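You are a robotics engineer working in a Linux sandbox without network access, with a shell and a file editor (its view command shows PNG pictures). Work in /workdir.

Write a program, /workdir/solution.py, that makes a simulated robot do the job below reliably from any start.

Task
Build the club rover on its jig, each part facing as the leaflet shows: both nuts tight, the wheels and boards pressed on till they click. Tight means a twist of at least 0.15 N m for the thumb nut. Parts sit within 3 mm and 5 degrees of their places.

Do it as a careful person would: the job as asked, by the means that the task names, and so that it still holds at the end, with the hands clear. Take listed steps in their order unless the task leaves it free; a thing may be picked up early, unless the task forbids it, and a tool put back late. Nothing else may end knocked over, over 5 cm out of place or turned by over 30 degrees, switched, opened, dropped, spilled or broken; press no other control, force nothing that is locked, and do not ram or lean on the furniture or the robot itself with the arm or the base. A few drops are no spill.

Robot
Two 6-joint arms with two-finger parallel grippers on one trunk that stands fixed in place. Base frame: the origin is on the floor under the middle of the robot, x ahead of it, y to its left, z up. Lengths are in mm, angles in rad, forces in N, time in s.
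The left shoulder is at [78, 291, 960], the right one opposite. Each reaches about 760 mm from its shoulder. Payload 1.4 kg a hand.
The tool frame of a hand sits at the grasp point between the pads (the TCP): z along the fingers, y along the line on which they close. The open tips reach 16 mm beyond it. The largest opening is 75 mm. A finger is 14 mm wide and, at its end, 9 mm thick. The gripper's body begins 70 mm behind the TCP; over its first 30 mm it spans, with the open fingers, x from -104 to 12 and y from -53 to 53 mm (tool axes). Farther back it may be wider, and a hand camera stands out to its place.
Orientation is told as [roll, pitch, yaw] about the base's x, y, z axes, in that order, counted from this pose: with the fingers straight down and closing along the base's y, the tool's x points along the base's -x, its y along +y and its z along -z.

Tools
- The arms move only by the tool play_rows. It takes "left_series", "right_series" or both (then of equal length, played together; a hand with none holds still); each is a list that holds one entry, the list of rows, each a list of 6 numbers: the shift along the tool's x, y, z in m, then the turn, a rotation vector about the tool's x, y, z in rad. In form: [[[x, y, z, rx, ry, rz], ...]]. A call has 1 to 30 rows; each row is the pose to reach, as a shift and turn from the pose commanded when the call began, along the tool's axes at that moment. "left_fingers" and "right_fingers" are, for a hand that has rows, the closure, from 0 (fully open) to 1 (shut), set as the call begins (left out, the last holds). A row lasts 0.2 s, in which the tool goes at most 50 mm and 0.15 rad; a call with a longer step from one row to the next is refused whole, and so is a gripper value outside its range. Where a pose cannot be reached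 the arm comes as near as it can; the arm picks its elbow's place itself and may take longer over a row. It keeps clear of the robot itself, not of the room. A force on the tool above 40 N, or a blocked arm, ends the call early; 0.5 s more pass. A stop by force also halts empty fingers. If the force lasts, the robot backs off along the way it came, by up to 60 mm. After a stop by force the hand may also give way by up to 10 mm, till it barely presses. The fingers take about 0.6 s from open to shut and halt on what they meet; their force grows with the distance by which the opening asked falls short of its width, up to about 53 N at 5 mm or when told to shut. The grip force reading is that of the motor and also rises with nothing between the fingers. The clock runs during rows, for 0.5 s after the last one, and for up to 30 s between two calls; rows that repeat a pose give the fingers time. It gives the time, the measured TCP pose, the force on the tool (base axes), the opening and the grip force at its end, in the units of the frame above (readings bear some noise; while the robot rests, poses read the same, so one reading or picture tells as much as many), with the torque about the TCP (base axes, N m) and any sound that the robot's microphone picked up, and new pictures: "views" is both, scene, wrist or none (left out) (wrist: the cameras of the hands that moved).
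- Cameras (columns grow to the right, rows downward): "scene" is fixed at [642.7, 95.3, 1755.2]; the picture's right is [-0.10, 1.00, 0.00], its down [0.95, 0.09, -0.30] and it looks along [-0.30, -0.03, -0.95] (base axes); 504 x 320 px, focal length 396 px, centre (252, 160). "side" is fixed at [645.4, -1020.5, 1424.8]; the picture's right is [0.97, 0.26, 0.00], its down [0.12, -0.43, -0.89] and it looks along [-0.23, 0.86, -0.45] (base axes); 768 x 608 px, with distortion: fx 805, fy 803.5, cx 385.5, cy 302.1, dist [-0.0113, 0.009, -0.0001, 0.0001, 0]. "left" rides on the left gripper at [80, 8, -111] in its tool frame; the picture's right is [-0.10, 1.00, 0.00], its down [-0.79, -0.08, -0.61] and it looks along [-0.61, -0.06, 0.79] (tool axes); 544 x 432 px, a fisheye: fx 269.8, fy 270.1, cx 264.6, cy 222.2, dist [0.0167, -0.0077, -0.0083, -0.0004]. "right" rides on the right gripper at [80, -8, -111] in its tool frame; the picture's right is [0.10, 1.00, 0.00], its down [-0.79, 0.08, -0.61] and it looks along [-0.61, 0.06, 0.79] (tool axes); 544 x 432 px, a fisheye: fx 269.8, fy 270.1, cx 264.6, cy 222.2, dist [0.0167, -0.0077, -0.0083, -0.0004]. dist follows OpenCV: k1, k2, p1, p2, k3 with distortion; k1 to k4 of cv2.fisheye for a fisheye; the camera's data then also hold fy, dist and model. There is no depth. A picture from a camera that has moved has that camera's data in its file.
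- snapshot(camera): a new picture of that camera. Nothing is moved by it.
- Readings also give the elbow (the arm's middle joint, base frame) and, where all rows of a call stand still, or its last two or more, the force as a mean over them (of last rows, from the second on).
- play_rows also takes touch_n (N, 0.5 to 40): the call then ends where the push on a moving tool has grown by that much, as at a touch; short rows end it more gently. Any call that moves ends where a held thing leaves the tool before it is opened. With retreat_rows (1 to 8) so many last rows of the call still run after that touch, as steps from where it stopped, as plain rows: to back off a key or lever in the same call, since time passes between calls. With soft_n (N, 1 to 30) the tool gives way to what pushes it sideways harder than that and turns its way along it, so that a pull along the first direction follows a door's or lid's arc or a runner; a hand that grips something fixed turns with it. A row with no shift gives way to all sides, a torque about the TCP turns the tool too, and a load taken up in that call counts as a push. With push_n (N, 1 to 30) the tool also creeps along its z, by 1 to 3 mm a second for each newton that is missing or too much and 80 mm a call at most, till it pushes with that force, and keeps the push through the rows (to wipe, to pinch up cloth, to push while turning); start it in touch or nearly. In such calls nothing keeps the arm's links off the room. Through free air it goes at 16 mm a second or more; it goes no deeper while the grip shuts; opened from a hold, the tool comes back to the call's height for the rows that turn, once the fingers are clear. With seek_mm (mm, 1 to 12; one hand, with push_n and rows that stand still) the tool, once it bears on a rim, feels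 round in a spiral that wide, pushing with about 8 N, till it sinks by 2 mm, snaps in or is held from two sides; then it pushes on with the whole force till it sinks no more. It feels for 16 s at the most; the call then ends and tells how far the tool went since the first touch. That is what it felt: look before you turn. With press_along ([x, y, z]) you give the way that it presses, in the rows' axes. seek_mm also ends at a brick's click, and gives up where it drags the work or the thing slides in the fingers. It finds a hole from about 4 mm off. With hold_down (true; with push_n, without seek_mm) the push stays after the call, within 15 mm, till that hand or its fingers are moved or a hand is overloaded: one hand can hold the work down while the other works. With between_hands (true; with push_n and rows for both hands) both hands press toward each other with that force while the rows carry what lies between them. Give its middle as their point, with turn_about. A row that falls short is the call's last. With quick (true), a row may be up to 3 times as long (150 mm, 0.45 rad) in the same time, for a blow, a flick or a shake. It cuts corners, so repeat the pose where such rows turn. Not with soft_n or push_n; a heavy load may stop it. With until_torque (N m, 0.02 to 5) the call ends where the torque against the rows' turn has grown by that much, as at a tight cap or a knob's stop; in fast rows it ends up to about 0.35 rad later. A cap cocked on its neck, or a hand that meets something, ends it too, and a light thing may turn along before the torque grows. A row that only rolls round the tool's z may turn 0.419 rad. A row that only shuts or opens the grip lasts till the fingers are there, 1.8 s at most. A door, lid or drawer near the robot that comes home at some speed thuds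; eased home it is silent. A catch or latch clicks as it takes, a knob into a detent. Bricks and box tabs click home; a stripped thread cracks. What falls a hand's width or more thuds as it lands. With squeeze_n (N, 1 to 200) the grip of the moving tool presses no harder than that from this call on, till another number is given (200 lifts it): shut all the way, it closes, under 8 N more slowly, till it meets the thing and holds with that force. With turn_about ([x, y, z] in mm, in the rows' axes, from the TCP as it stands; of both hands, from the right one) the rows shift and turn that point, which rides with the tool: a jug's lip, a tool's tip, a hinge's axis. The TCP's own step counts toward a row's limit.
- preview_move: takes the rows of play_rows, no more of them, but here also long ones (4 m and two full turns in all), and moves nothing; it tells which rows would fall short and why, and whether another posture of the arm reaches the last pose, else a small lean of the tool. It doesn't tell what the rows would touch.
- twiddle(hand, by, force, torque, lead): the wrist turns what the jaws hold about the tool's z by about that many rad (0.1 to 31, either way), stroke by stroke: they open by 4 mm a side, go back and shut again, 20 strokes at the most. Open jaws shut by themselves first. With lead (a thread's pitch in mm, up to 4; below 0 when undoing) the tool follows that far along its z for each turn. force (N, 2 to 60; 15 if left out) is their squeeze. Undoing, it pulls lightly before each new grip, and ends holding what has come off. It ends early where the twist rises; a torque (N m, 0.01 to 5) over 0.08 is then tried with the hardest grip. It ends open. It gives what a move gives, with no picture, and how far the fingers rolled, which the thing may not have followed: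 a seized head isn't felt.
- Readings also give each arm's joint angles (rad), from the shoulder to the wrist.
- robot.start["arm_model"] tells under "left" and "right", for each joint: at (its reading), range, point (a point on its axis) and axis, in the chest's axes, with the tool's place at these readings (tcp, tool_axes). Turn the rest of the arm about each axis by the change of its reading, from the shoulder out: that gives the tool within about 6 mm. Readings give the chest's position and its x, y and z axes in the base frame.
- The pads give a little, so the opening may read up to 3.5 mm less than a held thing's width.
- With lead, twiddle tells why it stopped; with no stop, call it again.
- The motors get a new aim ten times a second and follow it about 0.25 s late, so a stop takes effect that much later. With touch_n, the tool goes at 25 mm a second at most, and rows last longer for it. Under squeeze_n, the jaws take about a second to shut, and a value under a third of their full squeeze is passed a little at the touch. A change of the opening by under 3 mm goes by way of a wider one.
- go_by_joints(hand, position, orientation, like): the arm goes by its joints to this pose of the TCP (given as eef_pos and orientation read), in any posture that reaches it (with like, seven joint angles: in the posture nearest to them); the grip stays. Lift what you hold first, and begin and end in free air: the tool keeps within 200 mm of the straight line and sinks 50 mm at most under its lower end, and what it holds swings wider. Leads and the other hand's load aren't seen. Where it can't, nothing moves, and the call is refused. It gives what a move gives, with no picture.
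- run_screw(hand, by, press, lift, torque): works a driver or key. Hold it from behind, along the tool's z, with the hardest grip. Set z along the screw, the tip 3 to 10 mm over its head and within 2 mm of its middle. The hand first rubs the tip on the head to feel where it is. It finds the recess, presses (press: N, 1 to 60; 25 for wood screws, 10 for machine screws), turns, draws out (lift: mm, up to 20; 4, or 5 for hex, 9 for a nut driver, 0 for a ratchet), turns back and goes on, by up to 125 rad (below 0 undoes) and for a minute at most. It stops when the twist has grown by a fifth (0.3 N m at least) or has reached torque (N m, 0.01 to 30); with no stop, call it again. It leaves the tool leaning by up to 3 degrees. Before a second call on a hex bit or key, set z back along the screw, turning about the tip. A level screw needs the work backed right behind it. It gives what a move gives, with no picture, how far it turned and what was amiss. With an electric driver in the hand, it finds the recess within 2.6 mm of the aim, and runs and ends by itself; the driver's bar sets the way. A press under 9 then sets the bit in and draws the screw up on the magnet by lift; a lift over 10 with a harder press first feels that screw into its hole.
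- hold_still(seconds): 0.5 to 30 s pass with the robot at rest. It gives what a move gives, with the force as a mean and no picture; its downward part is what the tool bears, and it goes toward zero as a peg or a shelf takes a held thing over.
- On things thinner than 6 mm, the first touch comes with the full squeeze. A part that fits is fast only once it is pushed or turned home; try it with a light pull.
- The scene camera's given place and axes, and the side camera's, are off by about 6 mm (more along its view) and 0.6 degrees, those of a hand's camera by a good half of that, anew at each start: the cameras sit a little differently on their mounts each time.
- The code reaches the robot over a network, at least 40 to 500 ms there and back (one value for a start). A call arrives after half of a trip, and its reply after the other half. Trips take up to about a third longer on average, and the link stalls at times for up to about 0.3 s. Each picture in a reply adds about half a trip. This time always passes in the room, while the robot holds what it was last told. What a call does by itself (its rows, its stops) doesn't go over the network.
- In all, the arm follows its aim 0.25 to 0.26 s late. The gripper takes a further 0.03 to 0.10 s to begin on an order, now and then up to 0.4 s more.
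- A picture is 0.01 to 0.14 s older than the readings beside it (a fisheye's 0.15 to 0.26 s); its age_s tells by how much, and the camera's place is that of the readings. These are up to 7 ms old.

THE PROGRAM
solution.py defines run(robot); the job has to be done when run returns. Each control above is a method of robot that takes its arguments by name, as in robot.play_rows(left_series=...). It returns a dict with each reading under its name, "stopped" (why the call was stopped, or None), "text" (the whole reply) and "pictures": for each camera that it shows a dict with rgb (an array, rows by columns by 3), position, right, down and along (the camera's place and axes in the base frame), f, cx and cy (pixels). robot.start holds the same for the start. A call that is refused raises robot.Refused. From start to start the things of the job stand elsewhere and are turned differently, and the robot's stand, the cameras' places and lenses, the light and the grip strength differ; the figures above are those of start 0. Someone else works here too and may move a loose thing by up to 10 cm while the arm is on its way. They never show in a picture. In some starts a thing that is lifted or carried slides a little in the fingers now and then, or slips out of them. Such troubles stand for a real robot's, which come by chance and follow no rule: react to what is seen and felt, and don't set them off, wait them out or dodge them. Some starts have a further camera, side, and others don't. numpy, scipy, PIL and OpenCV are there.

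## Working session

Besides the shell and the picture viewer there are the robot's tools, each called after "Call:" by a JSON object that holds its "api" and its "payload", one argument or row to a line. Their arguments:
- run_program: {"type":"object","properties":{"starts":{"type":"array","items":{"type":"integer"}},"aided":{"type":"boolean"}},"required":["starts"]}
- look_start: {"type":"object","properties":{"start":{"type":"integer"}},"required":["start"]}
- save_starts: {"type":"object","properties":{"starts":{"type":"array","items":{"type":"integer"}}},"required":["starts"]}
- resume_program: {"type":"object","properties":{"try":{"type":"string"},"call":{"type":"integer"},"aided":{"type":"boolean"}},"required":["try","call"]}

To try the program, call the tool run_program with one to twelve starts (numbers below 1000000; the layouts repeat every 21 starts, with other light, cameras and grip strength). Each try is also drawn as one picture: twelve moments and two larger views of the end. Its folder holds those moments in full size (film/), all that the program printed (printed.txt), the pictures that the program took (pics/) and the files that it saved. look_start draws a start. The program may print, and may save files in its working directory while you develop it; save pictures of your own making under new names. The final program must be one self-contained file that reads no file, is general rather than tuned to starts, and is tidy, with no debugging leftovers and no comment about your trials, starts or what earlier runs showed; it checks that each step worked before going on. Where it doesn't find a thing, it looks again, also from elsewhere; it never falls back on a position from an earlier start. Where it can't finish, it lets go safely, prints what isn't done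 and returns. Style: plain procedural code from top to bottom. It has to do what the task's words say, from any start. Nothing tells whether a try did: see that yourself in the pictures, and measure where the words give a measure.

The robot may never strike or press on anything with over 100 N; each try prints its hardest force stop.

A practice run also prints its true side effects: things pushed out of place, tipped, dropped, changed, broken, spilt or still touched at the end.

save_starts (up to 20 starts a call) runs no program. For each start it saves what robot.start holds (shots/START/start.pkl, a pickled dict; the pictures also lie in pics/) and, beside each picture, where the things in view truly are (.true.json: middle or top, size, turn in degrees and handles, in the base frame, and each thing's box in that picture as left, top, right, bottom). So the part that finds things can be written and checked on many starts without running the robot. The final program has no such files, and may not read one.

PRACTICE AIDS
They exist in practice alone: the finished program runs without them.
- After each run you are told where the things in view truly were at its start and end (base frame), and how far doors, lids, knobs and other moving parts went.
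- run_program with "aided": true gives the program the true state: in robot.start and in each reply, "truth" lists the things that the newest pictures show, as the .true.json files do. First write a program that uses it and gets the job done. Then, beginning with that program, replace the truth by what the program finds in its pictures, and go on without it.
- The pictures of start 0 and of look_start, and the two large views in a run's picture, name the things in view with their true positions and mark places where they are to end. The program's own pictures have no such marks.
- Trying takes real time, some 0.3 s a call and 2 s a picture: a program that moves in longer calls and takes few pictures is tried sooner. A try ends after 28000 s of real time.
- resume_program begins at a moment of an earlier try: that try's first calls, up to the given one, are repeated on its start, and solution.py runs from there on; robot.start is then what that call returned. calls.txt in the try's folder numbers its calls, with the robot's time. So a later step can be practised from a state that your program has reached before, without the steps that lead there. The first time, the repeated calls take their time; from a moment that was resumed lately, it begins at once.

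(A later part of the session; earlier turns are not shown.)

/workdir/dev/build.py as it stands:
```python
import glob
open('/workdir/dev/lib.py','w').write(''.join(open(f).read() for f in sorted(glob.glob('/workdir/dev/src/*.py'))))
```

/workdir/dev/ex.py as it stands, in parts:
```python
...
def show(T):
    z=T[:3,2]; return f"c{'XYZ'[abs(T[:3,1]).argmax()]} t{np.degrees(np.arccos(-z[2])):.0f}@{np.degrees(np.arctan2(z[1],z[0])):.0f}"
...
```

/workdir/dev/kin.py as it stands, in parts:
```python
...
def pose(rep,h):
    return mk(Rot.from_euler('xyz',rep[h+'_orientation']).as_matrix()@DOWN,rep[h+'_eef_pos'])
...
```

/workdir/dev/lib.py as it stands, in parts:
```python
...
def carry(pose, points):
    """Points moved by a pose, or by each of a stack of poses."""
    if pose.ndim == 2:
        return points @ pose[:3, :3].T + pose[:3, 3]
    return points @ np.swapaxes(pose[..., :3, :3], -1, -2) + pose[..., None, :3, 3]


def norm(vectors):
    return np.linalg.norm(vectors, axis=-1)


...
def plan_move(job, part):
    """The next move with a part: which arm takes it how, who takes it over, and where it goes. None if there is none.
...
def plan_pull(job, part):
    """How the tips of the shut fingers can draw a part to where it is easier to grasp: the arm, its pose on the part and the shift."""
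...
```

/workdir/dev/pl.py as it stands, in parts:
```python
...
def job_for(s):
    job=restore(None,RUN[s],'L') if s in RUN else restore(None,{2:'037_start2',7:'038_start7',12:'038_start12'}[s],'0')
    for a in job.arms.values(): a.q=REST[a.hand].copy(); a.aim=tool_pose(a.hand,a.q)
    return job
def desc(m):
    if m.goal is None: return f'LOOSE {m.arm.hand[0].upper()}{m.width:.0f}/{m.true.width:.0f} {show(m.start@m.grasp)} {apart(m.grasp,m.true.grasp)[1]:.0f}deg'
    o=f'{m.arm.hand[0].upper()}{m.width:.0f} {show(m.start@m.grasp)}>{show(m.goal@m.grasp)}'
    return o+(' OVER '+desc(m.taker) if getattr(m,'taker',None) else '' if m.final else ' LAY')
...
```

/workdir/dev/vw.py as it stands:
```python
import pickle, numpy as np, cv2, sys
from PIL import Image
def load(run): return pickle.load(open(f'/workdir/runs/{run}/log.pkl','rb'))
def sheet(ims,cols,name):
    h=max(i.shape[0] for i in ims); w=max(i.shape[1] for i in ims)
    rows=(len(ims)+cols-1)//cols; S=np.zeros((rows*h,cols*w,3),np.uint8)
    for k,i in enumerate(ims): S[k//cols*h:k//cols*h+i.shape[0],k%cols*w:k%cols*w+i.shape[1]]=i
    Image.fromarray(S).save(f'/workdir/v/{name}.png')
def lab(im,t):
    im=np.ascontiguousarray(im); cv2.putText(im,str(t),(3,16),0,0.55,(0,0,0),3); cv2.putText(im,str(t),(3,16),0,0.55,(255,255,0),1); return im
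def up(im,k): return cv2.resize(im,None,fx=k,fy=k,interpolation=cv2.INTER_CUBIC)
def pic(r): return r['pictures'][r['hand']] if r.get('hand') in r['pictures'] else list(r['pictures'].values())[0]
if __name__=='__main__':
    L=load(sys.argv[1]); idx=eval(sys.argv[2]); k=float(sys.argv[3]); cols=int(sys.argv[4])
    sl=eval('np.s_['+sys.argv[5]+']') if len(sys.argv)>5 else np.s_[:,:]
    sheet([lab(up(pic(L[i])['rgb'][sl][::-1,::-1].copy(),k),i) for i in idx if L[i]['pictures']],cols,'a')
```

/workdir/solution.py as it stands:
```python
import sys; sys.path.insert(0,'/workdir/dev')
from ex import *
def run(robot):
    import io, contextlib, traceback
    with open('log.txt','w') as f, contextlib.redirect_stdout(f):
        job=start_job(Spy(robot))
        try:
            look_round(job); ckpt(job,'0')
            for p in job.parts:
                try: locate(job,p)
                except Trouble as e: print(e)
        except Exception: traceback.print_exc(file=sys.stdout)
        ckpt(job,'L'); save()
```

```bash
cd /workdir/dev/src; cat d_track.py e_calib.py i_find.py
```

```text
# ---------------------------------------------------------------- fitting a model's edges to pictures

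def outline(view, shape, pose, others):
    """The visible edge points with different paints on their sides: indices, pixels, normals and those paints."""
    local = inverse(view.pose) @ pose
    points = carry(local, shape.points)
    pixels, depth = project(view, points), norm(points)
    along = project(view, points + 0.2 * shape.along @ local[:3, :3].T) - pixels
    index = np.flatnonzero(in_picture(view, pixels) & (points[:, 2] > 10) & (norm(along) * depth > 0.05 * view.focal[0]))
    pixels, normals = pixels[index], unit(along[index, ::-1] * (-1, 1))
    met = cast([(shape, pose)] + others, view.pose, rays(view, np.r_[pixels - 0.4 * normals, pixels + 0.4 * normals]))
    reach, paint, thing, piece = [values.reshape(2, -1) for values in met]
    seen = ((thing == 0) & (piece == shape.owner[index])).any(0) & (paint[0] != paint[1])
    seen &= reach.min(0) > depth[index] * (1 - 3 / view.focal[0])
    return index[seen], pixels[seen], normals[seen], paint[:, seen]


def edge_candidates(view, shape, pose, others, reach):
    """For each outline point, the three best edges of the picture within `reach` pixels across it."""
    index, pixels, normals, paint = outline(view, shape, pose, others + view.near)
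    if not len(index):
        return index, pixels, normals, np.zeros((0, 3)), np.zeros((0, 3))
    steps = np.arange(-reach - 2, reach + 2.01, 0.5)
    across, along = pixels[:, None] + steps[:, None] * normals[:, None], normals[:, None, ::-1] * (1, -1)
    colour = sum(sample(view.image, across + side * along) for side in (-1, 0, 1)) / 3
    slope, tones = norm(colour[:, 2:] - colour[:, :-2])[:, 2:-2], tone(colour)
    first, second = paint[:, :, None]
    change = tones[:, 6:] - tones[:, :-6]
    agrees = np.where((first < 0) | (second < 0), 0.7, (unit(change) * unit(TONES[second] - TONES[first])).sum(-1))
    power = np.clip(agrees, 0, 1) * np.minimum(norm(change) / 1.5, 1)
    power *= np.sqrt(likeness(tones[:, :-6], first) * likeness(tones[:, 6:], second))
    before, here, after = slope[:, :-2], slope[:, 1:-1], slope[:, 2:]
    power = power[:, 1:-1] * ((here > before) & (here >= after) & (here > 2.5))
    offset = steps[4:-4] + 0.25 * (before - after) / np.minimum(before + after - 2 * here, -1e-6)
    best = np.argsort(-power, 1)[:, :3]
    return index, pixels, normals, np.take_along_axis(offset, best, 1), np.take_along_axis(power, best, 1)


def pull_of_edges(at, offsets, power, sigma):
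    """How far each outline point should move, and how sure that is."""
    weight = power * np.exp(-0.5 * np.minimum(((offsets - at[:, None]) / sigma) ** 2, 50))
    total = weight.sum(1)
    return (weight * (offsets - at[:, None])).sum(1) / (total + 1e-9), total / (total + 0.15)


def fit_edges(shape, pose, views, others, spread, reaches, pivot=EYE, prior=None):
    """Refines a pose. `spread` is the doubt about the prior, as a step of the frame `pivot` of the model.

    Gives the pose, the share of the outline that was found, its number of points and the pose's information.
    """
    prior = pose if prior is None else prior
    belief = np.linalg.inv(spread if np.ndim(spread) == 2 else np.diag(np.square(spread, dtype=float)))
    sizes = np.array([0.1, 0.1, 0.1, 0.001, 0.001, 0.001])
    nudges = np.array([EYE] + [pivot @ from_step(step) @ inverse(pivot) for step in np.diag(sizes)])
    for reach in reaches:
        found = [edge_candidates(view, shape, pose, others, reach) for view in views]
        for sigma in np.geomspace(max(0.6 * reach, 0.8), max(0.12 * reach, 0.6), 6):
            information, pull = belief.copy(), -belief @ to_step(inverse(prior @ pivot) @ pose @ pivot)
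            sure = count = 0
            for view, (index, pixels, normals, offsets, power) in zip(views, found):
                moved = project(view, carry(inverse(view.pose) @ pose @ nudges, shape.points[index]))
                at = ((moved - pixels) * normals).sum(-1)
                slopes = (at[1:] - at[0]) / sizes[:, None]
                wanted, weight = pull_of_edges(at[0], offsets, power, sigma)
                sure, count = sure + weight.sum(), count + len(weight)
                weighted = slopes * weight / (1.5 * sigma) ** 2
                information += weighted @ slopes.T
                pull += weighted @ wanted
            pose = pose @ pivot @ from_step(np.linalg.solve(information, pull)) @ inverse(pivot)
    return Record(pose=from_step(to_step(pose)), score=sure / max(count, 1), count=count, information=information)


# ---------------------------------------------------------------- where the hands truly are
#
# The readings miss the true pose by degrees. For each arm a Kalman filter learns the errors from the poses at which
# its camera sees the bench: stand (6), joint zeros (6), sag (3), camera mount (6) and a local remainder (6).

STAND, ZEROS, SAG, MOUNT, LOCAL = slice(0, 6), slice(6, 12), slice(12, 15), slice(15, 21), slice(21, 27)
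LOCAL_DOUBT = np.array([0.8] * 3 + [0.0025] * 3)
FIRST_DOUBT = np.r_[12, 12, 4, 0.01, 0.015, 0.02, [0.035] * 6, [0.015] * 3, [2.5] * 3, [0.006] * 3, LOCAL_DOUBT]
SIGHT_DOUBT = np.array([0.15] * 3 + [0.0006] * 3)


def stand_pose(job, arm, errors):
    foot = shift(ARM_FOOT[arm.hand])
    return inverse(job.jig) @ foot @ from_step(errors[STAND]) @ inverse(foot)


def joint_errors(q, errors):
    upper, fore = np.sin(q[..., 1]), np.sin(q[..., 1] + q[..., 2] - 0.24)
    hand = np.sin(q[..., 1:4].sum(-1))
    sag = np.zeros(q.shape)
    sag[..., 1:4] = np.stack([0.6 * upper + 0.4 * fore, fore + 0.5 * hand, hand], -1) * errors[SAG]
    return errors[ZEROS] + sag


def true_tool(job, arm, q, errors=None):
    """Where the tool is when the joints read q."""
    errors = arm.errors if errors is None else errors
    return stand_pose(job, arm, errors) @ tool_pose(arm.hand, q + joint_errors(q, errors)) @ from_step(errors[LOCAL])


def solve(job, arm, tools):
    """The joint readings at which the tool truly is at these poses, and the room left to the limits."""
    wanted = inverse(stand_pose(job, arm, arm.errors)) @ tools @ inverse(from_step(arm.errors[LOCAL]))
    true_q, room = joint_angles(arm.hand, wanted)
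    q = true_q - joint_errors(true_q - joint_errors(true_q, arm.errors), arm.errors)
    return q, np.minimum(room, joint_angles(arm.hand, tool_pose(arm.hand, q))[1] - (q[..., 2] < 0.3))


def mount_pose(arm, errors=None):
    return arm.mount @ from_step((arm.errors if errors is None else errors)[MOUNT])


def expected_camera(job, arm):
    """The camera's pose by the filter, and how each error would move it."""
    def camera(errors):
        return true_tool(job, arm, arm.q, errors) @ mount_pose(arm, errors)
    sizes = FIRST_DOUBT / 100
    pose = camera(arm.errors)
    return pose, (to_step(inverse(pose) @ np.array([camera(arm.errors + step) for step in np.diag(sizes)])) / sizes[:, None]).T


def learn(arm, slopes, surprise, noise):
    gain = arm.doubt @ slopes.T @ np.linalg.inv(slopes @ arm.doubt @ slopes.T + noise)
    arm.errors = arm.errors + gain @ surprise
    arm.doubt = arm.doubt - gain @ slopes @ arm.doubt


def forget_locally(arm):
    """The local remainder fades as the arm moves on."""
    keep = np.ones(len(FIRST_DOUBT))
    keep[LOCAL] = 0.9 * np.exp(-norm(arm.q - arm.q_seen) / 0.4)
    arm.errors, arm.q_seen = arm.errors * keep, arm.q
    arm.doubt = arm.doubt * np.outer(keep, keep) + np.diag((1.00002 - keep ** 2) * FIRST_DOUBT ** 2)


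def painted_points(view, scene, pitch):
    """Points of the first model of a scene as a grid of pixels sees them, with their paints and pixels."""
    pixels = pixel_grid(view, pitch)
    ways = rays(view, pixels)
    depth, paint, thing, _ = cast(scene + view.near, view.pose, ways)
    seen = thing == 0
    return carry(view.pose, ways[seen] * depth[seen, None]), paint[seen], pixels[seen]


def colour_match(view, points, paint, poses):
    """How well painted points match the picture at each pose of a stack."""
    pixels = project(view, carry(inverse(view.pose) @ poses, points))
    return np.where(in_picture(view, pixels), likeness(tone(sample(view.image, pixels)), paint), 0.4).mean(-1)


def balance_colours(view, scene):
    """Evens out the camera's exposure and cast by the green mat, or by whatever else is known."""
    _, paint, pixels = painted_points(view, scene, 9)
    seen = view.rgb[pixels[:, 1], pixels[:, 0]] + 1.0
    ratio = COLOURS[paint] / seen
    on_mat = (paint == PAINT_INDEX["mat"]) & (seen[:, 1] > 1.1 * seen[:, 0]) & (seen[:, 1] > seen[:, 2])
    if on_mat.sum() > 30:
        set_gain(view, np.median(ratio[on_mat], 0))
    elif len(ratio) > 30:
        set_gain(view, view.gain * np.median(ratio[:, 1]) / view.gain[1])


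def find_jig(picture):
    """The jig's pose in the base frame from the fixed camera overhead, and how well it matches."""
    view = new_view(picture, camera_pose(picture))
    set_gain(view, 125 / view.rgb.mean((0, 1)) ** 0.5 / view.rgb.mean() ** 0.5)
    floor = np.mgrid[-420:421:28, -200:201:20].reshape(2, -1).T
    floor = np.r_[floor, np.mgrid[-50:51:12, -80:81:14].reshape(2, -1).T, np.mgrid[225:300:14, -70:91:20].reshape(2, -1).T]
    ways = np.c_[floor, np.full(len(floor), -5000)]
    depth, paint, _, _ = cast([(SETTING, EYE)], shift(0, 0, MAT + 5000), unit(ways))
    points = unit(ways) * depth[:, None] + (0, 0, MAT + 5000)
    best, spans = np.array([480.0, 30, -np.pi / 2]), np.array([160, 260, 1.3])
    for counts in ((9, 14, 19), (7, 7, 7), (7, 7, 7)):
        tried = best + np.stack(np.meshgrid(*[np.linspace(-1, 1, n) for n in counts]), -1).reshape(-1, 3) * spans
        poses = turn(2, tried[:, 2])
        poses[:, :2, 3] = tried[:, :2]
        chosen = colour_match(view, points, paint, poses).argmax()
        best, spans, jig = tried[chosen], 2.4 * spans / np.array(counts), poses[chosen]
        balance_colours(view, [(SETTING, jig)])
    found = fit_edges(SETTING, jig, [view], [], (15, 15, 0.01, 1e-5, 1e-5, 0.05), (6, 3, 2))
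    return found.pose, found.score


def aim_roughly(view, setting, doubt):
    """Turns a view's camera to where the bench's colours match best."""
    for span in (3 * doubt, 0.8 * doubt):
        points, paint, _ = painted_points(view, [(setting, EYE)], 14)
        if len(points) < 30:
            return
        turns = np.tile(EYE, (7 ** 3, 1, 1))
        turns[:, :3, :3] = Rotation.from_rotvec(np.mgrid[-1:1:7j, -1:1:7j, -1:1:7j].reshape(3, -1).T * span).as_matrix()
        match = colour_match(view, points, paint, view.pose @ inverse(turns) @ inverse(view.pose))
        place_view(view, view.pose @ turns[match.argmax()])
        balance_colours(view, [(setting, EYE)])


def place_view(view, pose):
    """Moves a view's camera, and with it the gripper in front of it."""
    view.near = [(shape, pose @ inverse(view.pose) @ at) for shape, at in view.near]
    view.pose = pose


def known_parts(job, but=None):
    return [(part.kind.shape, part.pose) for part in job.parts if part.pose is not None and part is not but]


def hand_view(job, arm, picture):
    """Places a hand camera's picture by the bench in it, and lets the arm's filter learn from that."""
    forget_locally(arm)
    expected, slopes = expected_camera(job, arm)
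    doubt = slopes @ arm.doubt @ slopes.T
    view = new_view(picture, expected)
    tool = expected @ inverse(mount_pose(arm))
    view.hand, view.near = arm.hand, [(PALM, tool), (model(finger_solids(arm.gap), 20), tool)]
    set_gain(view, arm.gain)
    others = known_parts(job)
    balance_colours(view, [(job.setting, EYE)] + others)
    angle = np.sqrt(np.diag(doubt)[3:].max() + np.diag(doubt)[:3].max() / 250 ** 2)
    if angle > 0.015:
        aim_roughly(view, job.setting, min(angle, 0.05))
    reaches = (10, 5, 2) if angle > 0.008 else (5, 2)
    found = fit_edges(job.setting, EYE, [view], others, 4 * doubt, reaches, expected, view.pose @ inverse(expected))
    view.score = found.score
    view.sure = found.score > 0.25 and found.score * found.count > 40
    if view.sure:
        seen = found.information - np.linalg.inv(4 * doubt) + np.diag([1e-4] * 3 + [1.0] * 3)
        step = to_step(inverse(expected) @ inverse(found.pose) @ view.pose)
        learn(arm, slopes, np.linalg.solve(seen, found.information @ step), 12 * np.linalg.inv(seen) + np.diag(SIGHT_DOUBT ** 2))
        arm.gain = view.gain
    place_view(view, true_tool(job, arm, arm.q) @ mount_pose(arm))
    return view


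def calibrate_mount(arm, views):
    """Learns how the camera sits on the gripper from the open fingers in its pictures."""
    seen = [Record(**{**vars(view), "pose": mount_pose(arm), "near": [(PALM, EYE)]}) for view in views]
    found = fit_edges(model(finger_solids(arm.gap), 1.5), EYE, seen, [], np.diag(FIRST_DOUBT[MOUNT] ** 2), (12, 6, 3, 2), seen[0].pose)
    if found.score > 0.3:
        step = to_step(inverse(seen[0].pose) @ inverse(found.pose) @ seen[0].pose)
        noise = np.linalg.inv(found.information) * len(views) + np.diag(SIGHT_DOUBT ** 2)
        learn(arm, np.eye(len(FIRST_DOUBT))[MOUNT], step, noise)
    return found.score > 0.3


def new_arm(reply, hand):
    read = read_pose(reply, hand)
    q = joint_angles(hand, read)[0]
    return Record(hand=hand, aim=read, lost=True, q=q, q_seen=q, gap=reply[hand + "_finger_gap"], held=None, grip=None, width=0,
                  lead=np.zeros(6), errors=np.zeros(len(FIRST_DOUBT)), doubt=np.diag(FIRST_DOUBT ** 2), gain=np.ones(3),
                  mount=inverse(read) @ camera_pose(reply["pictures"][hand]))


# ---------------------------------------------------------------- finding the parts

def surroundings(job, part):
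    return [(job.setting, EYE)] + known_parts(job, part)


def hands_seen_from(job, view):
    """The view, with the robot's own stand and other gripper among the things that may hide something."""
    other = job.arms[OTHER[view.hand]]
    tool = actual(job, other)
    view.near = view.near[:2] + [(PALM, tool), (model(finger_solids(other.gap), 20), tool), (ROBOT_PLATE, inverse(job.jig))]
    return view


def refit(job, part, pose, views, doubt=(3, 3, 3, 0.08, 0.08, 0.08), reaches=(8, 4, 2)):
    return fit_edges(part.kind.shape, pose, views, surroundings(job, part), doubt, reaches, shift(part.kind.middle))


def refit_widely(job, part, pose, views, far, angle):
    """Fits a part whose pose may be off by about so many mm and rad."""
    random, middle = np.random.default_rng(0), shift(part.kind.middle)
    doubt = np.array([far] * 3 + [angle] * 3)
    best = refit(job, part, pose, views, doubt * 0.7)
    for step in random.normal(0, 0.7, (14 if best.score < 0.5 else 0, 6)) * doubt:
        found = fit_edges(part.kind.shape, pose @ middle @ from_step(step) @ inverse(middle), views, surroundings(job, part),
                          doubt * 0.7, (8, 4, 2), middle, pose)
        best = found if found.score > 1.03 * best.score else best
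    return best


def laid_flat(job, part, pose):
    """The resting pose next to this one if the floor under the part is level, else None."""
    kind = part.kind
    corners = carry(pose, kind.shape.corners)
    floors = corners[:, 2] - clearance(height_map(job, [part])[0], pose, kind.shape.corners[:, None])
    low = corners[:, 2] < corners[:, 2].min() + 3
    for rest in kind.rests:
        ups = (rest.pose @ kind.turns)[:, 2, :3]
        up = pose[:3, :3] @ ups[(ups @ pose[2, :3]).argmax()]
        if up[2] > np.cos(np.radians(9)):
            middle = carry(pose, kind.middle)
            flat = shift(middle) @ from_step(np.r_[0, 0, 0, np.cross(up, (0, 0, 1))]) @ shift(-middle) @ pose
            drop = carry(flat, kind.shape.corners)[:, 2].min() - floors[low].max()
            if abs(drop) < 3 and (floors[low] > floors[low].max() - 0.5).mean() > 0.3:
                return shift(0, 0, -drop) @ flat
    return None


def refit_lying(job, part, pose, views, reaches=(6, 3, 2)):
    """Fits a loose part, flat on the floor if it seems to lie so."""
    found = refit(job, part, pose, views, (2, 2, 1, 0.04, 0.04, 0.04), reaches)
    flat = laid_flat(job, part, found.pose)
    if flat is not None:
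        pivot = inverse(flat) @ shift(carry(flat, part.kind.middle))
        lying = fit_edges(part.kind.shape, flat, views, surroundings(job, part), (2, 2, 0.2, 0.001, 0.001, 0.04), (3, 2), pivot)
        if lying.score > 0.88 * found.score:
            return lying
    return found


def refit_held(job, arm, views):
    """Fits the held part, which can hardly move but along the pads. Where it doesn't fit, it may have slid there."""
    def fit(slide):
        grip = from_step(slide) @ arm.grip
        return fit_edges(arm.held.kind.shape, actual(job, arm) @ grip, views, surroundings(job, arm.held),
                         (1.5, 0.6, 1.5, 0.015, 0.06, 0.015), (8, 4, 2), inverse(grip))
    found = fit(np.zeros(6))
    if found.score < 0.4:
        slid = max((fit(np.array([x, 0, z, 0, angle, 0])) for x in (-4, 0, 4) for z in (-1, 4) for angle in (-0.22, 0, 0.22)),
                   key=lambda found: found.score)
        if slid.score > 1.2 * found.score:
            return slid
    return found


def refit_chassis(job, views):
    """The chassis has some play in the jig; the parts that are built in go with it."""
    found = fit_edges(CHASSIS, job.chassis, views, [(BENCH, EYE)] + known_parts(job), (0.7, 0.7, 0.1, 0.001, 0.001, 0.007), (4, 2), shift(0, 0, DECK))
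    if found.score > 0.25:
        for part in job.parts:
            if part.done:
                part.pose = found.pose @ inverse(job.chassis) @ part.pose
        job.chassis = found.pose
        job.setting = model(BENCH.solids + [moved(solid, found.pose) for solid in CHASSIS.solids], 3)
    return found.score
```

```bash
cd /workdir/dev/src; cat i_search.py; cat ../pl.py; cat ../dv.py
```

```text
# ---------------------------------------------------------------- searching the bench

SIGHTS = unit(np.array([np.cos(np.arange(200) * 2.39996), np.sin(np.arange(200) * 2.39996), np.tan(np.arcsin(np.linspace(-0.995, 0.995, 200)))]).T)
TONE_CORNER, TONE_STEP, TONE_CELLS, STRAY_SHARE = np.array([-6, -6, 9.2]), 0.2, (72, 56, 29), 1e-5
GLOSS = {"green": 1, "maroon": 1, "teal": 1, "blue": 1, "cell": 0.6, "copper": 0.5, "red": 0.3, "yellow": 0.3, "orange": 0.2, "black": 0.15}
UNKNOWN = model([box("paper", 470, (192, 560), (TABLE, TABLE + 0.1)), box("paper", (-700, -395), (70, 560), (TABLE, TABLE + 0.1)),
                 box("paper", (405, 700), (75, 560), (MAT, MAT + 0.1))], 50)


def view_of(job, target, earlier=()):
    """A close picture of a point, if possible from another side than the earlier ones. None if no hand can get one."""
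    options = []
    for arm in job.arms.values():
        q, sights, fars = viewpoints(job, arm, target, (170, 200, 240, 290, 350, 430))
        cost = fars / 110 + 2 * np.maximum(sights[:, 2] + 0.65, 0) + 0.25 * norm(q - arm.q)
        for view in earlier:
            cost += 6 * np.maximum(sights @ unit(target - view.pose[:3, 3]) - 0.7, 0)
        options += [(cost[index], arm, q[index]) for index in np.argsort(cost)[:24:4]]
    for _, arm, q in sorted(options, key=lambda option: option[0]):
        view = look_from(job, arm, q)
        if view is not None:
            return view
    return None


def survey(job, points):
    """Pictures from the hands that show each of these points well, and twice if that can be done."""
    options = []
    for arm in job.arms.values():
        q = np.concatenate([viewpoints(job, arm, point, (250, 310, 390, 480))[0] for point in points[::len(points) // 14 + 1]])
        options += [(arm, row) for row in q[::len(q) // 1500 + 1]]
    cameras = np.concatenate([true_tool(job, arm, np.reshape([q for a, q in options if a is arm], (-1, 6))) @ mount_pose(arm)
                              for arm in job.arms.values()])
    local = carry(inverse(cameras), points)
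    across, down = np.arctan2(local[..., 0], local[..., 2]), np.arctan2(local[..., 1], np.hypot(local[..., 0], local[..., 2]))
    steep = np.minimum((cameras[:, None, 2, 3] - MAT) / norm(local) / 0.7, 1)
    worth = (np.hypot(across, down) < 0.82) * (down < -0.15) * (down > -0.62) * steep * np.minimum(330 / norm(local), 1) ** 2
    wanted, chosen, views = np.ones(len(points)), [], []
    while len(chosen) < 14 and (worth @ wanted).max() > 0.016 * len(points) + 0.5:
        best = (worth @ wanted).argmax()
        chosen.append(options[best])
        wanted *= 1 - 0.75 * worth[best]
        worth *= np.minimum(norm(cameras[:, :3, 3] - cameras[best, :3, 3]) / 120, 1)[:, None]
    while chosen:
        arm, q = chosen.pop(np.argmin([norm(q - arm.q) + 100 * (arm.hand == "right") for arm, q in chosen]))
        views.append(look_from(job, arm, q))
    return [view for view in views if view is not None and view.sure]


def bench_points(middle=(0, 0), radius=1000):
    """Points just above the bench, where a loose part may lie."""
    points = np.mgrid[-420:421:30, -190:171:30, MAT + 10:MAT + 11].reshape(3, -1).T
    return points[norm(points[:, :2] - middle[:2]) < radius]


def tone_cells(tones):
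    cells = np.clip((tones - TONE_CORNER) / TONE_STEP, 0, np.array(TONE_CELLS) - 1).astype(int)
    return np.ravel_multi_index(np.moveaxis(cells, -1, 0), TONE_CELLS)


@lru_cache(None)
def tone_shares():
    """How often each paint shows in each cell of tones under changing light, shade and gloss. The last row: anything at all."""
    random, count, shares = np.random.default_rng(0), 20000, []
    for name, (*colour, spread) in PAINTS.items():
        light = np.exp(random.normal(0, 0.13 * spread ** 2, count)) * np.minimum(random.uniform(0.3, 2.2, count), 1)
        gloss = GLOSS.get(name, 0.02) * 260 * random.random(count) ** 6
        cells = tone_cells(tone(np.minimum(np.outer(light, colour) + gloss[:, None], 255)))
        counts = np.bincount(cells, minlength=np.prod(TONE_CELLS)).reshape(TONE_CELLS) / count
        shares.append(sum(share * gaussian_filter(counts, width / TONE_STEP) for share, width in ((0.7, 0.2), (0.3, 0.5))).ravel())
    return np.float32(shares + [np.mean(shares, 0) + 2 * STRAY_SHARE])


def backdrop(job, view, ways, others):
    """Along a 2-D array of rays: the cells of the picture's tones, how well known things explain them, and how far these are."""
    pixels = project(view, ways)
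    cells = tone_cells(tone(sample(view.image, pixels)))
    depth, paint, thing, _ = cast([(UNKNOWN, EYE), (job.setting, EYE)] + others + view.near, view.pose, ways.reshape(-1, 3))
    depth, paint = np.where(thing == 0, 1e4, depth).reshape(cells.shape), np.where(thing == 0, -1, paint).reshape(cells.shape)
    explained = np.max([cv2.dilate(np.uint8(paint == index), np.ones((3, 3))) * tone_shares()[index, cells] for index in np.unique(paint)], 0)
    return cells, explained, np.where(in_picture(view, pixels), depth, 0)


def evidence(cells, explained, paint):
    """Log of the odds that pixels show a paint rather than what is known to be there."""
    return np.clip(np.log((tone_shares()[paint, cells] + STRAY_SHARE) / (explained + STRAY_SHARE)), -2, 3)


def cluttered(points):
    """Whether points lie among the tools and leads beside the mat."""
    return (np.abs(points[..., 0]) > 410) & (points[..., 1] > 55)


def likely_spots(job, kind, views, others, count):
    """Points just above the bench where the pictures show most of a part's telling colours."""
    grid = np.moveaxis(np.mgrid[-480:481:4, -196:241:4], 0, -1)
    floor = height_map(job, job.parts)[0][grid[..., 1] - MAP_CORNER[1], grid[..., 0] - MAP_CORNER[0]]
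    points = np.dstack([grid, np.minimum(floor, DECK) + 10])
    total, weights = 0, 0.3
    for view in views:
        local = carry(inverse(view.pose), points)
        cells, explained, depth = backdrop(job, view, unit(local), others)
        weight = (depth > norm(local) - 15) * np.minimum(300 / norm(local), 1.5) ** 3
        odds = np.max([evidence(cells, explained + 0.5 * tone_shares()[-1, cells], PAINT_INDEX[paint]) for paint in kind.telling], 0)
        total, weights = total + weight * np.maximum(odds, 0) ** 2, weights + weight
    heat, spots = cv2.GaussianBlur(total / weights, (0, 0), kind.radius / 10) * np.where(cluttered(grid), 0.05, 1), []
    job.heat = heat.copy()  #dbg
    while len(spots) < count and (not spots or heat.max() > 0.15 * spots[0][1]):
        spots.append((points[np.unravel_index(heat.argmax(), heat.shape)], heat.max()))
        heat[norm(grid - spots[-1][0][:2]) < 1.3 * kind.radius + 10] = 0
    return [spot for spot, _ in spots]


def appearances(kind):
    """For each direction of sight: evenly spread points on the part as it looks from there, their paints, and its area."""
    if kind.looks is None:
        points, paints, areas = [], [], []
        grid = np.mgrid[-1.3:1.3:44j, -1.3:1.3:44j, 60:61].reshape(3, -1).T
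        for sight in SIGHTS:
            axes = Rotation.align_vectors([sight], [UP])[0].as_matrix()
            eye = pose_of(axes, kind.middle - 60 * kind.radius * sight)
            depth, paint, thing, _ = cast([(kind.shape, EYE)], eye, unit(grid))
            seen = np.flatnonzero(thing == 0)
            chosen = seen[(np.arange(110) * 0.618034 % 1 * len(seen)).astype(int)]
            points.append(carry(eye, unit(grid)[chosen] * depth[chosen, None]))
            paints.append(paint[chosen])
            areas.append(len(seen) * (kind.radius * 2.6 / 43) ** 2)
        kind.looks = np.float32(points), np.array(paints), np.array(areas)
    return kind.looks


def patch_about(job, view, kind, spot, others):
    """The evidence for each of a part's paints round a spot, as a pinhole camera aimed there would see it: a pixel a mm."""
    toward = carry(inverse(view.pose), spot)
    far, half = norm(toward), int(1.3 * kind.radius + 25)
    aim = pose_of(Rotation.align_vectors([toward], [UP])[0].as_matrix(), (0, 0, 0))
    ways = np.moveaxis(np.mgrid[-half:half + 1, -half:half + 1], 0, -1)
    ways = unit(np.dstack([ways, np.full(ways.shape[:2], far)]))
    cells, explained, depth = backdrop(job, view, carry(aim, ways), others)
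    odds = np.zeros((len(PAINTS),) + depth.shape, np.float32)
    for paint in {solid.paint for solid in kind.shape.solids}:
        odds[paint] = evidence(cells, explained, paint)
    middle = depth[half - 12:half + 13, half - 12:half + 13]
    return Record(view=view, pose=view.pose @ aim, far=far, half=half, odds=odds, depth=depth * ways[..., 2],
                  worth=(middle > far - 30).mean() / far)


def colour_score(kind, patches, poses):
    """The evidence for a part at each of these poses, as an area."""
    points, paints, areas = appearances(kind)
    total = 0
    for patch in patches:
        local = np.float32(inverse(patch.pose) @ poses)
        look_ = (local[:, 2, :3] @ SIGHTS.T).argmax(1)
        seen = carry(local, points[look_])
        cells = np.clip(seen[..., :2] * (patch.far / seen[..., 2:]) + patch.half + 0.5, 0, 2 * patch.half).astype(np.int32)
        odds = patch.odds[paints[look_], cells[..., 0], cells[..., 1]] * (seen[..., 2] < patch.depth[cells[..., 0], cells[..., 1]] + 3)
        total = total + odds.mean(1) * areas[look_] * patch.worth
    return total / sum(patch.worth for patch in patches)


def differences(kind, pose, poses):
    """How far a part's outline would have to move from one pose to each of the others."""
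    middles = norm(carry(poses, kind.middle[None])[:, 0] - carry(pose, kind.middle))
    cosines = (np.einsum("tij,nij->tn", (pose @ kind.turns)[:, :3, :3], poses[:, :3, :3]).max(0) - 1) / 2
    return middles + kind.radius * np.arccos(np.clip(cosines, -1, 1))


def distinct_best(kind, poses, scores, count, spacing):
    chosen, scores = [], scores.copy()
    while len(chosen) < count and scores.max() > -np.inf:
        chosen.append(scores.argmax())
        scores[differences(kind, poses[chosen[-1]], poses) < spacing * kind.radius] = -np.inf
    return poses[chosen]


def search_pose(job, part, views, spot, others):
    """The pose near a spot in which a part explains the pictures best, with the fit's quality. None if the spot isn't seen."""
    kind, random = part.kind, np.random.default_rng(0)
    views = sorted(views, key=lambda view: norm(view.pose[:3, 3] - spot))
    views = [view for view in views if in_picture(view, project(view, carry(inverse(view.pose), spot)))][:6]
    patches = sorted((patch_about(job, view, kind, spot, others) for view in views), key=lambda patch: -patch.worth)[:4]
    patches = [patch for patch in patches if patch.worth > 1e-3]
    if not patches:
        return None
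    lying = np.array([turn(2, yaw) @ rest.pose for rest in kind.rests for yaw in np.radians(np.arange(0, 360, 15))])
    poses = np.tile(EYE, (5000, 1, 1))
    poses[:, :3, :3] = Rotation.random(len(poses), random_state=1).as_matrix()
    poses[:2500, :3, :3] = lying[np.arange(2500) % len(lying), :3, :3]
    poses[:, :3, 3] = spot + random.normal(0, 2 + kind.radius / 6, (len(poses), 3)) - poses[:, :3, :3] @ kind.middle
    poses[:, 2, 3] -= clearance(height_map(job, job.parts)[0], poses, kind.shape.corners[::2])
    poses = distinct_best(kind, poses, colour_score(kind, patches, poses), 32, 0.5)
    for size in np.geomspace(1, 0.15, 12):
        nudges = np.tile(EYE, (len(poses), int(900 / len(poses)), 1, 1))
        steps = random.normal(0, size, nudges[:, 1:].shape[:2] + (6,)) * (3, 3, 3, 0.16, 0.16, 0.16)
        nudges[:, 1:, :3, :3] = Rotation.from_rotvec(steps[..., 3:].reshape(-1, 3)).as_matrix().reshape(steps.shape[:2] + (3, 3))
        nudges[:, 1:, :3, 3] = steps[..., :3]
        tried = poses[:, None] @ shift(kind.middle) @ nudges @ shift(-kind.middle)
        scores = colour_score(kind, patches, tried.reshape(-1, 4, 4)).reshape(tried.shape[:2])
        poses = distinct_best(kind, tried[np.arange(len(tried)), scores.argmax(1)], scores.max(1), max(4, int(0.8 * len(tried))), 0.4)
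    scene, fits = [(job.setting, EYE)] + others, []
    for pose in poses:
        found = fit_edges(kind.shape, pose, [patch.view for patch in patches], scene, (3, 3, 3, 0.15, 0.15, 0.15), (4, 2), shift(kind.middle))
        found.colour = colour_score(kind, patches, found.pose[None])[0] / appearances(kind)[2].mean()
        found.quality, found.views = found.score * max(found.colour, 0), [patch.view for patch in patches]
        fits.append(found)
    job.fits = fits  #dbg
    best = max(fits, key=lambda found: found.quality)
    rivals = [found.quality for found in fits if differences(kind, best.pose, found.pose[None])[0] > 0.5 * kind.radius]
    best.lead = best.quality / max(rivals + [0.01])
    return best


def presence(job, part, pose, view):
    """How well one picture shows a part at a pose: the share of its outline that is found, and the evidence of its colours."""
    kind, others = part.kind, known_parts(job, part)
    patch = patch_about(job, view, kind, carry(pose, kind.middle), others)
    patch.worth = 1
    edges = fit_edges(kind.shape, pose, [view], surroundings(job, part), (0.5, 0.5, 0.5, 0.01, 0.01, 0.01), (2,), shift(kind.middle))
    return np.array([edges.score, colour_score(kind, [patch], pose[None])[0] / appearances(kind)[2].mean()])


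def convincing(found):
    return found is not None and (found.score > 0.33 and found.colour > 0.6 or found.score > 0.43 and found.colour > 0.3)


def look_closely(job, part, spot, views):
    """Takes close pictures of a spot from several sides, until they show the part there or show that it isn't."""
    close, found = [], None
    for count in range(4):
        close += [view for view in [view_of(job, spot, close)] if view is not None]
        if count:
            found = search_pose(job, part, close + views, spot, known_parts(job, part))
            print(" closely", part.name, spot.round(), found and np.round([found.score, found.colour, found.lead], 2))  #dbg
            if found is None or found.quality < 0.1 * count or (convincing(found) and found.lead > 1.15):
                break
            spot = carry(found.pose, part.kind.middle)
    return found


def note_place(job, part, found):
    part.pose = refit_lying(job, part, found.pose, found.views, (3, 2)).pose
    part.views, part.spot = found.views, carry(part.pose, part.kind.middle)
    part.plain = found.lead > 1.3 and found.quality > 0.55 and (part.kind in (WHEEL, CLAMP) or laid_flat(job, part, part.pose) is not None)


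def find_part(job, part, views):
    """Looks for a part in these pictures, and has a closer look where they leave doubt. Tells whether it was found."""
    others, doubtful = known_parts(job, part), []
    for spot in likely_spots(job, part.kind, views, others, 3):
        found = search_pose(job, part, views, spot, others)
        convincing(found) or print(" find", part.name, spot.round(), found and np.round([found.score, found.colour, found.lead], 2))  #dbg
        if convincing(found):
            note_place(job, part, found)
            return True
        doubtful.append(spot)
    for spot in doubtful:
        found = look_closely(job, part, spot, views)
        if convincing(found):
            note_place(job, part, found)
            return True
    return False


def find_parts(job, views):
    """Finds the parts that have no pose. Of two alike, the one that lies farther left is to go on the left."""
    for kind in (MOTOR, CLAMP, BATTERY, LINE_SENSOR, WHEEL, CONTROLLER, SONAR, NUT):
        missing = [part for part in job.parts if part.kind is kind and part.pose is None]
        if all([find_part(job, part, views) for part in missing]) and len(missing) == 2 and missing[0].spot[0] > missing[1].spot[0]:
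            first, second = [{key: vars(part)[key] for key in ("pose", "views", "spot", "plain")} for part in missing]
            vars(missing[0]).update(second)
            vars(missing[1]).update(first)


def locate(job, part):
    """Makes sure of how a loose part lies. If it isn't where it was, it is sought round about, then on the whole bench."""
    if part.pose is not None and part.plain:
        return
    for radius in (0, 140, 1000, 1000)[0 if part.spot is not None else 2:]:
        if radius:
            part.pose = None
            views = survey(job, bench_points(UP if part.spot is None else part.spot, radius))
            if not find_part(job, part, views):
                continue
        found = look_closely(job, part, part.spot, part.views)
        if convincing(found):
            return note_place(job, part, found)
    part.pose = None
    raise Trouble(f"the {part.name} is nowhere to be seen")


def lose_sight_of(part):
    """What was known about a part's pose no longer holds."""
    part.views, part.plain = [], False
    if part.pose is not None:
        part.spot = carry(part.pose, part.kind.middle)
from ex import *
import glob,time
RUN={int(d.split('start')[1])%21:d.split('/')[-1] for d in sorted(glob.glob('/workdir/runs/039_*')+glob.glob('/workdir/runs/040_*'))}
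def job_for(s):
    job=restore(None,RUN[s],'L') if s in RUN else restore(None,{2:'037_start2',7:'038_start7',12:'038_start12'}[s],'0')
    for a in job.arms.values(): a.q=REST[a.hand].copy(); a.aim=tool_pose(a.hand,a.q)
    return job
def desc(m):
    if m.goal is None: return f'LOOSE {m.arm.hand[0].upper()}{m.width:.0f}/{m.true.width:.0f} {show(m.start@m.grasp)} {apart(m.grasp,m.true.grasp)[1]:.0f}deg'
    o=f'{m.arm.hand[0].upper()}{m.width:.0f} {show(m.start@m.grasp)}>{show(m.goal@m.grasp)}'
    return o+(' OVER '+desc(m.taker) if getattr(m,'taker',None) else '' if m.final else ' LAY')
if __name__=='__main__':
  ks=eval(sys.argv[1])
  for s in eval(sys.argv[2]):
    job=job_for(s)
    for k,p in enumerate(job.parts):
        if k in ks and p.pose is not None:
            t=time.time()
            try:
                m=plan_move(job,p)
                if m is None: a,T,w,_=plan_pull(job,p); print(s,k,p.name,'PULL',a.hand,show(T),w.round(),p.pose[:3,3].round(),f'{time.time()-t:.0f}s',flush=True)
                elif m.cost>5 or m.goal is None or len(ks)<4: print(s,k,p.name,f'{m.cost:.1f}',desc(m),f'{time.time()-t:.0f}s',flush=True)
            except Trouble as e: print(s,k,e,p.pose[:3,3].round(),p.pose[2,:3].round(2),f'{time.time()-t:.0f}s',flush=True)
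        p.pose=p.home
# dev helpers on top of lib
from lib import *
import pickle, sys
from vw import sheet, lab, up, load
from tab import things, frame
np.set_printoptions(precision=2,suppress=True,linewidth=170)
def board(s):
    o,a,R=frame(things(s%21)); a=np.round(a/(np.pi/4))*np.pi/4
    return shift(np.round(o))@turn(2,a)
def truth(s,name):
    B=board(s); out=[]
    for t in things(s):
        if t['name']==name: out.append((carry(inverse(B),np.array(t['centre'],float)),np.radians(t['yaw'])-np.arctan2(B[1,0],B[0,0]),t['tilt']))
    return sorted(out,key=lambda o:o[0][0])
def crop(v,p,r,k=400,scene=(),only=None,gain=1.15):
    P=carry(inverse(v.pose),np.asarray(p,float)); D=norm(P); d=P/D; x=unit(np.cross(d,v.pose[2,:3])); y=np.cross(d,x)
    g=np.linspace(-r,r,k); X,Y=np.meshgrid(g,g); u=project(v,P+X[...,None]*x+Y[...,None]*y).astype(np.float32)
    im=np.clip(cv2.remap(v.rgb,u,None,cv2.INTER_CUBIC)*v.gain*gain,0,255).astype(np.uint8); scene=list(scene)
    for j,(S,T) in enumerate(scene):
        if only is not None and j not in only: continue
        R=rays(v,outline(v,S,T,scene[:j]+scene[j+1:]+v.near)[1]); R=R[R@d>.2]; R=R*(D/(R@d))[:,None]
        for a,b in zip(R@x,R@y): cv2.circle(im,(int((a+r)/(2*r)*(k-1)*8),int((b+r)/(2*r)*(k-1)*8)),7,(255,0,255),-1,cv2.LINE_AA,3)
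    return im
def full(v,scene=(),k=1,only=None):
    im=np.clip(v.rgb*v.gain,0,255).astype(np.uint8); im=up(im,k); scene=list(scene)
    for j,(S,T) in enumerate(scene):
        if only is not None and j not in only: continue
        for u in outline(v,S,T,scene[:j]+scene[j+1:]+v.near)[1]: cv2.circle(im,tuple(np.round(((u+.5)*k-.5)*8).astype(int)),5,(255,0,255),-1,cv2.LINE_AA,3)
    return im[::-1,::-1].copy() if v.fisheye else im
def refine(build,par,free,obs,reaches=(4,3,2,2),spread=(3,3,3,.03,.03,.03),step=1.5,psig=2.):
    """obs: Record(view,T,g,others)"""
    par=dict(par); p0=np.array([par[k] for k in free]); h=np.array([.1,.1,.1,.001,.001,.001]); steps=[from_step(e) for e in np.diag(h)]
    groups=sorted({o.g for o in obs}); nf=len(free); B=lambda p:build(Record(**p))
    for reach in reaches:
        S=model(B(par),step); seen=[edge_candidates(o.view,S,o.T,o.others,reach) for o in obs]
        dS=[(model(B({**par,k:par[k]+.05}),step,S.counts).points-S.points)/.05 for k in free]; pts=S.points.copy()
        for sigma in np.geomspace(reach*0.6,0.5,5):
            N=nf+6*len(groups); H=np.diag(np.r_[np.full(nf,1/psig**2),np.tile(1/np.array(spread)**2,len(groups))]); b=np.zeros(N); b[:nf]=(p0-[par[k] for k in free])/psig**2; rs=[];ws=[]
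            for o,(i,u,n,pos,power) in zip(obs,seen):
                v=o.view; A=inverse(v.pose)@o.T; X=pts[i]; u0=project(v,carry(A,X)); g=groups.index(o.g)
                J=np.stack([((project(v,carry(A,X+d[i]*.05))-u0)*n).sum(1)/.05 for d in dS]+[((project(v,carry(A@e,X))-u0)*n).sum(1)/hh for e,hh in zip(steps,h)],1)
                r,w=pull_of_edges(((u0-u)*n).sum(1),pos,power,sigma); rs.append(r);ws.append(w); w=w/sigma**2; ix=np.r_[np.arange(nf),nf+6*g+np.arange(6)]
                H[np.ix_(ix,ix)]+=J.T@(J*w[:,None]); b[ix]+=J.T@(w*r)
            x=np.linalg.solve(H,b)
            for k,d,e in zip(free,dS,x): par[k]+=e; pts+=d*e
            for o in obs: g=groups.index(o.g); o.T=o.T@from_step(x[nf+6*g:nf+6*g+6])
    sd=np.sqrt(np.diag(np.linalg.inv(H))); rs,ws=np.concatenate(rs),np.concatenate(ws)
    print('rms',np.sqrt((ws*rs**2).sum()/ws.sum()).round(2),'inl',ws.mean().round(2),', '.join(f'{k}={par[k]:.1f}'+(f'(±{s:.1f})' if s>.25 else '') for k,s in zip(free,sd)))
    return par
def colours(obs,S):
    acc={}; names=list(PAINTS)
    for o in obs:
        v=o.view; c=project(v,carry(inverse(v.pose)@o.T,S.corners)); lo,hi=np.maximum(c.min(0),0).astype(int),np.minimum(c.max(0),[543,431]).astype(int)
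        if (hi<=lo+2).any(): continue
        U=np.stack(np.meshgrid(np.arange(lo[0],hi[0]),np.arange(lo[1],hi[1])),-1)
        _,paint,thing,_=cast([(S,o.T)]+o.others+v.near,v.pose,rays(v,U.reshape(-1,2))); paint=np.where((thing==0)&in_picture(v,U.reshape(-1,2)),paint,-1).reshape(U.shape[:2]).astype(np.float32)
        ok=(cv2.erode(paint,np.ones((3,3)))==cv2.dilate(paint,np.ones((3,3))))
        for p in np.unique(paint[ok]):
            if p>=0: acc.setdefault(names[int(p)],[]).append(v.image[lo[1]:hi[1],lo[0]:hi[0]][ok&(paint==p)])
    for k,a in acc.items():
        a=np.concatenate(a); t=tone(a); print(k,len(a),np.median(a,0).round().astype(int),'sd',(1.48*np.median(abs(t-np.median(t,0)),0)).round(1),end='; ')
    print()
def oldviews():
    V=pickle.load(open('/workdir/dev/V.pkl','rb')); out={}
    for run,vs in V.items():
        for (i,h),p in vs.items():
            v=new_view(p,shift(0,0,-1)@p['pose']); set_gain(v,p['gain']*[82/80,118/120,1.01]); v.hand=h; v.gap=p['gap']; v.score=p['score']; out[run[:3]+run[9:],i,h[0]]=v
    return out
def newviews(f='V2.pkl'):
    V=pickle.load(open('/workdir/dev/'+f,'rb'))
    for v in V.values(): set_gain(v,v.gain)
    return {k:v for k,v in V.items() if v.sure}
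```

```bash
cd /workdir/dev; export OMP_NUM_THREADS=1 OPENBLAS_NUM_THREADS=1
cat > mksol.py <<'E'
import glob,re
s=''.join(open(f).read() for f in sorted(glob.glob('/workdir/dev/src/*.py')))
open('/workdir/solution.py','w').write(''.join(l for l in s.splitlines(True) if not l.rstrip().endswith('#dbg')))
E
cat > t20.py <<'E'
from pl import *
AWK={0:[9,10],1:[9],2:[5],3:[10],5:[5,9],6:[4],8:[10],9:[9,10],10:[8],13:[8,10],14:[8],15:[5,7],16:[0],17:[4],18:[8],20:[8,10]}
if __name__=='__main__':
  for s in eval(sys.argv[1]):
    job=job_for(s)
    for k in AWK.get(s,[]):
        p=job.parts[k]; t=time.time(); b=carry(job.jig,p.pose[:3,3]); w=f'jig {p.pose[:3,3].round()} base {b[:2].round()} up {p.pose[2,:3].round(2)} far {norm(b[:2]-np.array([[60,300],[60,-300]])).round()}'
        try:
            m=plan_move(job,p)
            if m is None: a,T,x,_=plan_pull(job,p); print(s,k,p.name,'PULL',a.hand,show(T),x.round(),w,flush=True)
            else: print(s,k,p.name,f'{m.cost:.1f}',desc(m),w,flush=True)
        except Trouble as e: print(s,k,e,w,flush=True)
E
python3 build.py; (python3 t20.py "range(0,10)" > a.txt &  python3 t20.py "range(10,21)" > b.txt; wait); cat a.txt b.txt
```

```text
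0 9 line sensor 4.4 LOOSE R38/29 cY t15@95 34deg jig [ 109. -191.  758.] base [401. -55.] up [-0.07 -0.75  0.66] far [492. 420.]
0 10 sonar PULL right cX t45@72 [-23. -87.   0.] jig [333. -68. 762.] base [ 646. -127.] up [0. 1. 0.] far [725. 611.]
1 9 line sensor 4.3 LOOSE L38/29 cY t17@96 34deg jig [  -2. -196.  759.] base [287. 141.] up [-0.14 -0.77  0.62] far [278. 496.]
2 5 right thumb nut 1.5 LOOSE R24/23 cY t2@61 11deg jig [ -31. -160.  761.] base [356.  16.] up [-0.14  0.04 -0.99] far [410. 433.]
3 10 sonar PULL right cX t35@88 [ 53. -14.   0.] jig [247. 181. 741.] base [ 453. -356.] up [ 0.02 -0.99 -0.15] far [764. 397.]
5 5 right thumb nut 4.0 LOOSE L24/23 cX t45@84 22deg jig [-282.  157.  749.] base [683. 167.] up [-0.14 -0.7   0.7 ] far [637. 779.]
5 9 line sensor 4.3 LOOSE R34/29 cY t29@46 22deg jig [310. 151. 774.] base [ 678. -424.] up [0. 0. 1.] far [952. 631.]
6 4 left thumb nut PULL left cZ t52@136 [ -0. -90.   0.] jig [-376.   11.  747.] base [782. 230.] up [ 0. -0.  1.] far [725. 896.]
8 10 sonar 12.7 R45 cX t45@93>cX t45@120 LAY jig [121. 167. 752.] base [ 703. -146.] up [ 0.  1. -0.] far [783. 661.]
9 9 line sensor 4.2 LOOSE L38/29 cY t16@57 34deg jig [  -9. -194.  759.] base [326.  79.] up [ 0.14 -0.77  0.62] far [346. 463.]
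9 10 sonar PULL right cX t45@120 [ 64. -64.   0.] jig [ 74. 135. 762.] base [655.  -2.] up [0. 1. 0.] far [668. 666.]
10 8 controller PULL right cY t35@104 [ -0. -90.   0.] jig [190. 145. 758.] base [ 676. -211.] up [0.28 0.   0.96] far [800. 622.]
13 8 controller 3.2 LOOSE R58/52 cX t40@113 11deg jig [107. 129. 764.] base [658. -34.] up [-0.  0.  1.] far [685. 654.]
13 10 sonar PULL left cX t45@64 [-78. -45.   0.] jig [ 13. 137. 762.] base [665.  60.] up [0. 1. 0.] far [651. 704.]
14 8 controller PULL right cZ t45@112 [26. 15.  0.] jig [210. 142. 758.] base [ 665. -170.] up [-0.28 -0.01  0.96] far [767. 619.]
15 5 right thumb nut 3.0 LOOSE L24/23 cX t31@63 11deg jig [-196.  158.  749.] base [486. 320.] up [0.14 0.7  0.7 ] far [426. 752.]
15 7 right wheel 6.3 R16 cX t52@90>cX t50@90 jig [161.  65. 777.] base [674.   2.] up [-0.01 -0.69  0.73] far [682. 684.]
16 0 battery holder 3.0 LOOSE R64/58 cX t45@80 11deg jig [-39. 142. 760.] base [675. -81.] up [-0.  0.  1.] far [723. 653.]
17 4 left thumb nut PULL left cZ t58@104 [ 0. 30.  0.] jig [-223.  159.  746.] base [696.  15.] up [-0. -0.  1.] far [697. 710.]
18 8 controller PULL right cX t45@80 [-21.  21.   0.] jig [320. 137. 758.] base [ 672. -339.] up [-0.28 -0.01  0.96] far [885. 614.]
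20 8 controller 4.2 LOOSE R46/44 cX t55@53 11deg jig [336.   8. 769.] base [ 767. -154.] up [ 0.01 -0.28  0.96] far [841. 722.]
20 10 sonar 6.2 R21 cY t40@33>cX t57@151 OVER L13 cZ t65@-26>cY t55@0 jig [ -12. -115.  762.] base [434.   6.] up [0. 1. 0.] far [476. 483.]
```

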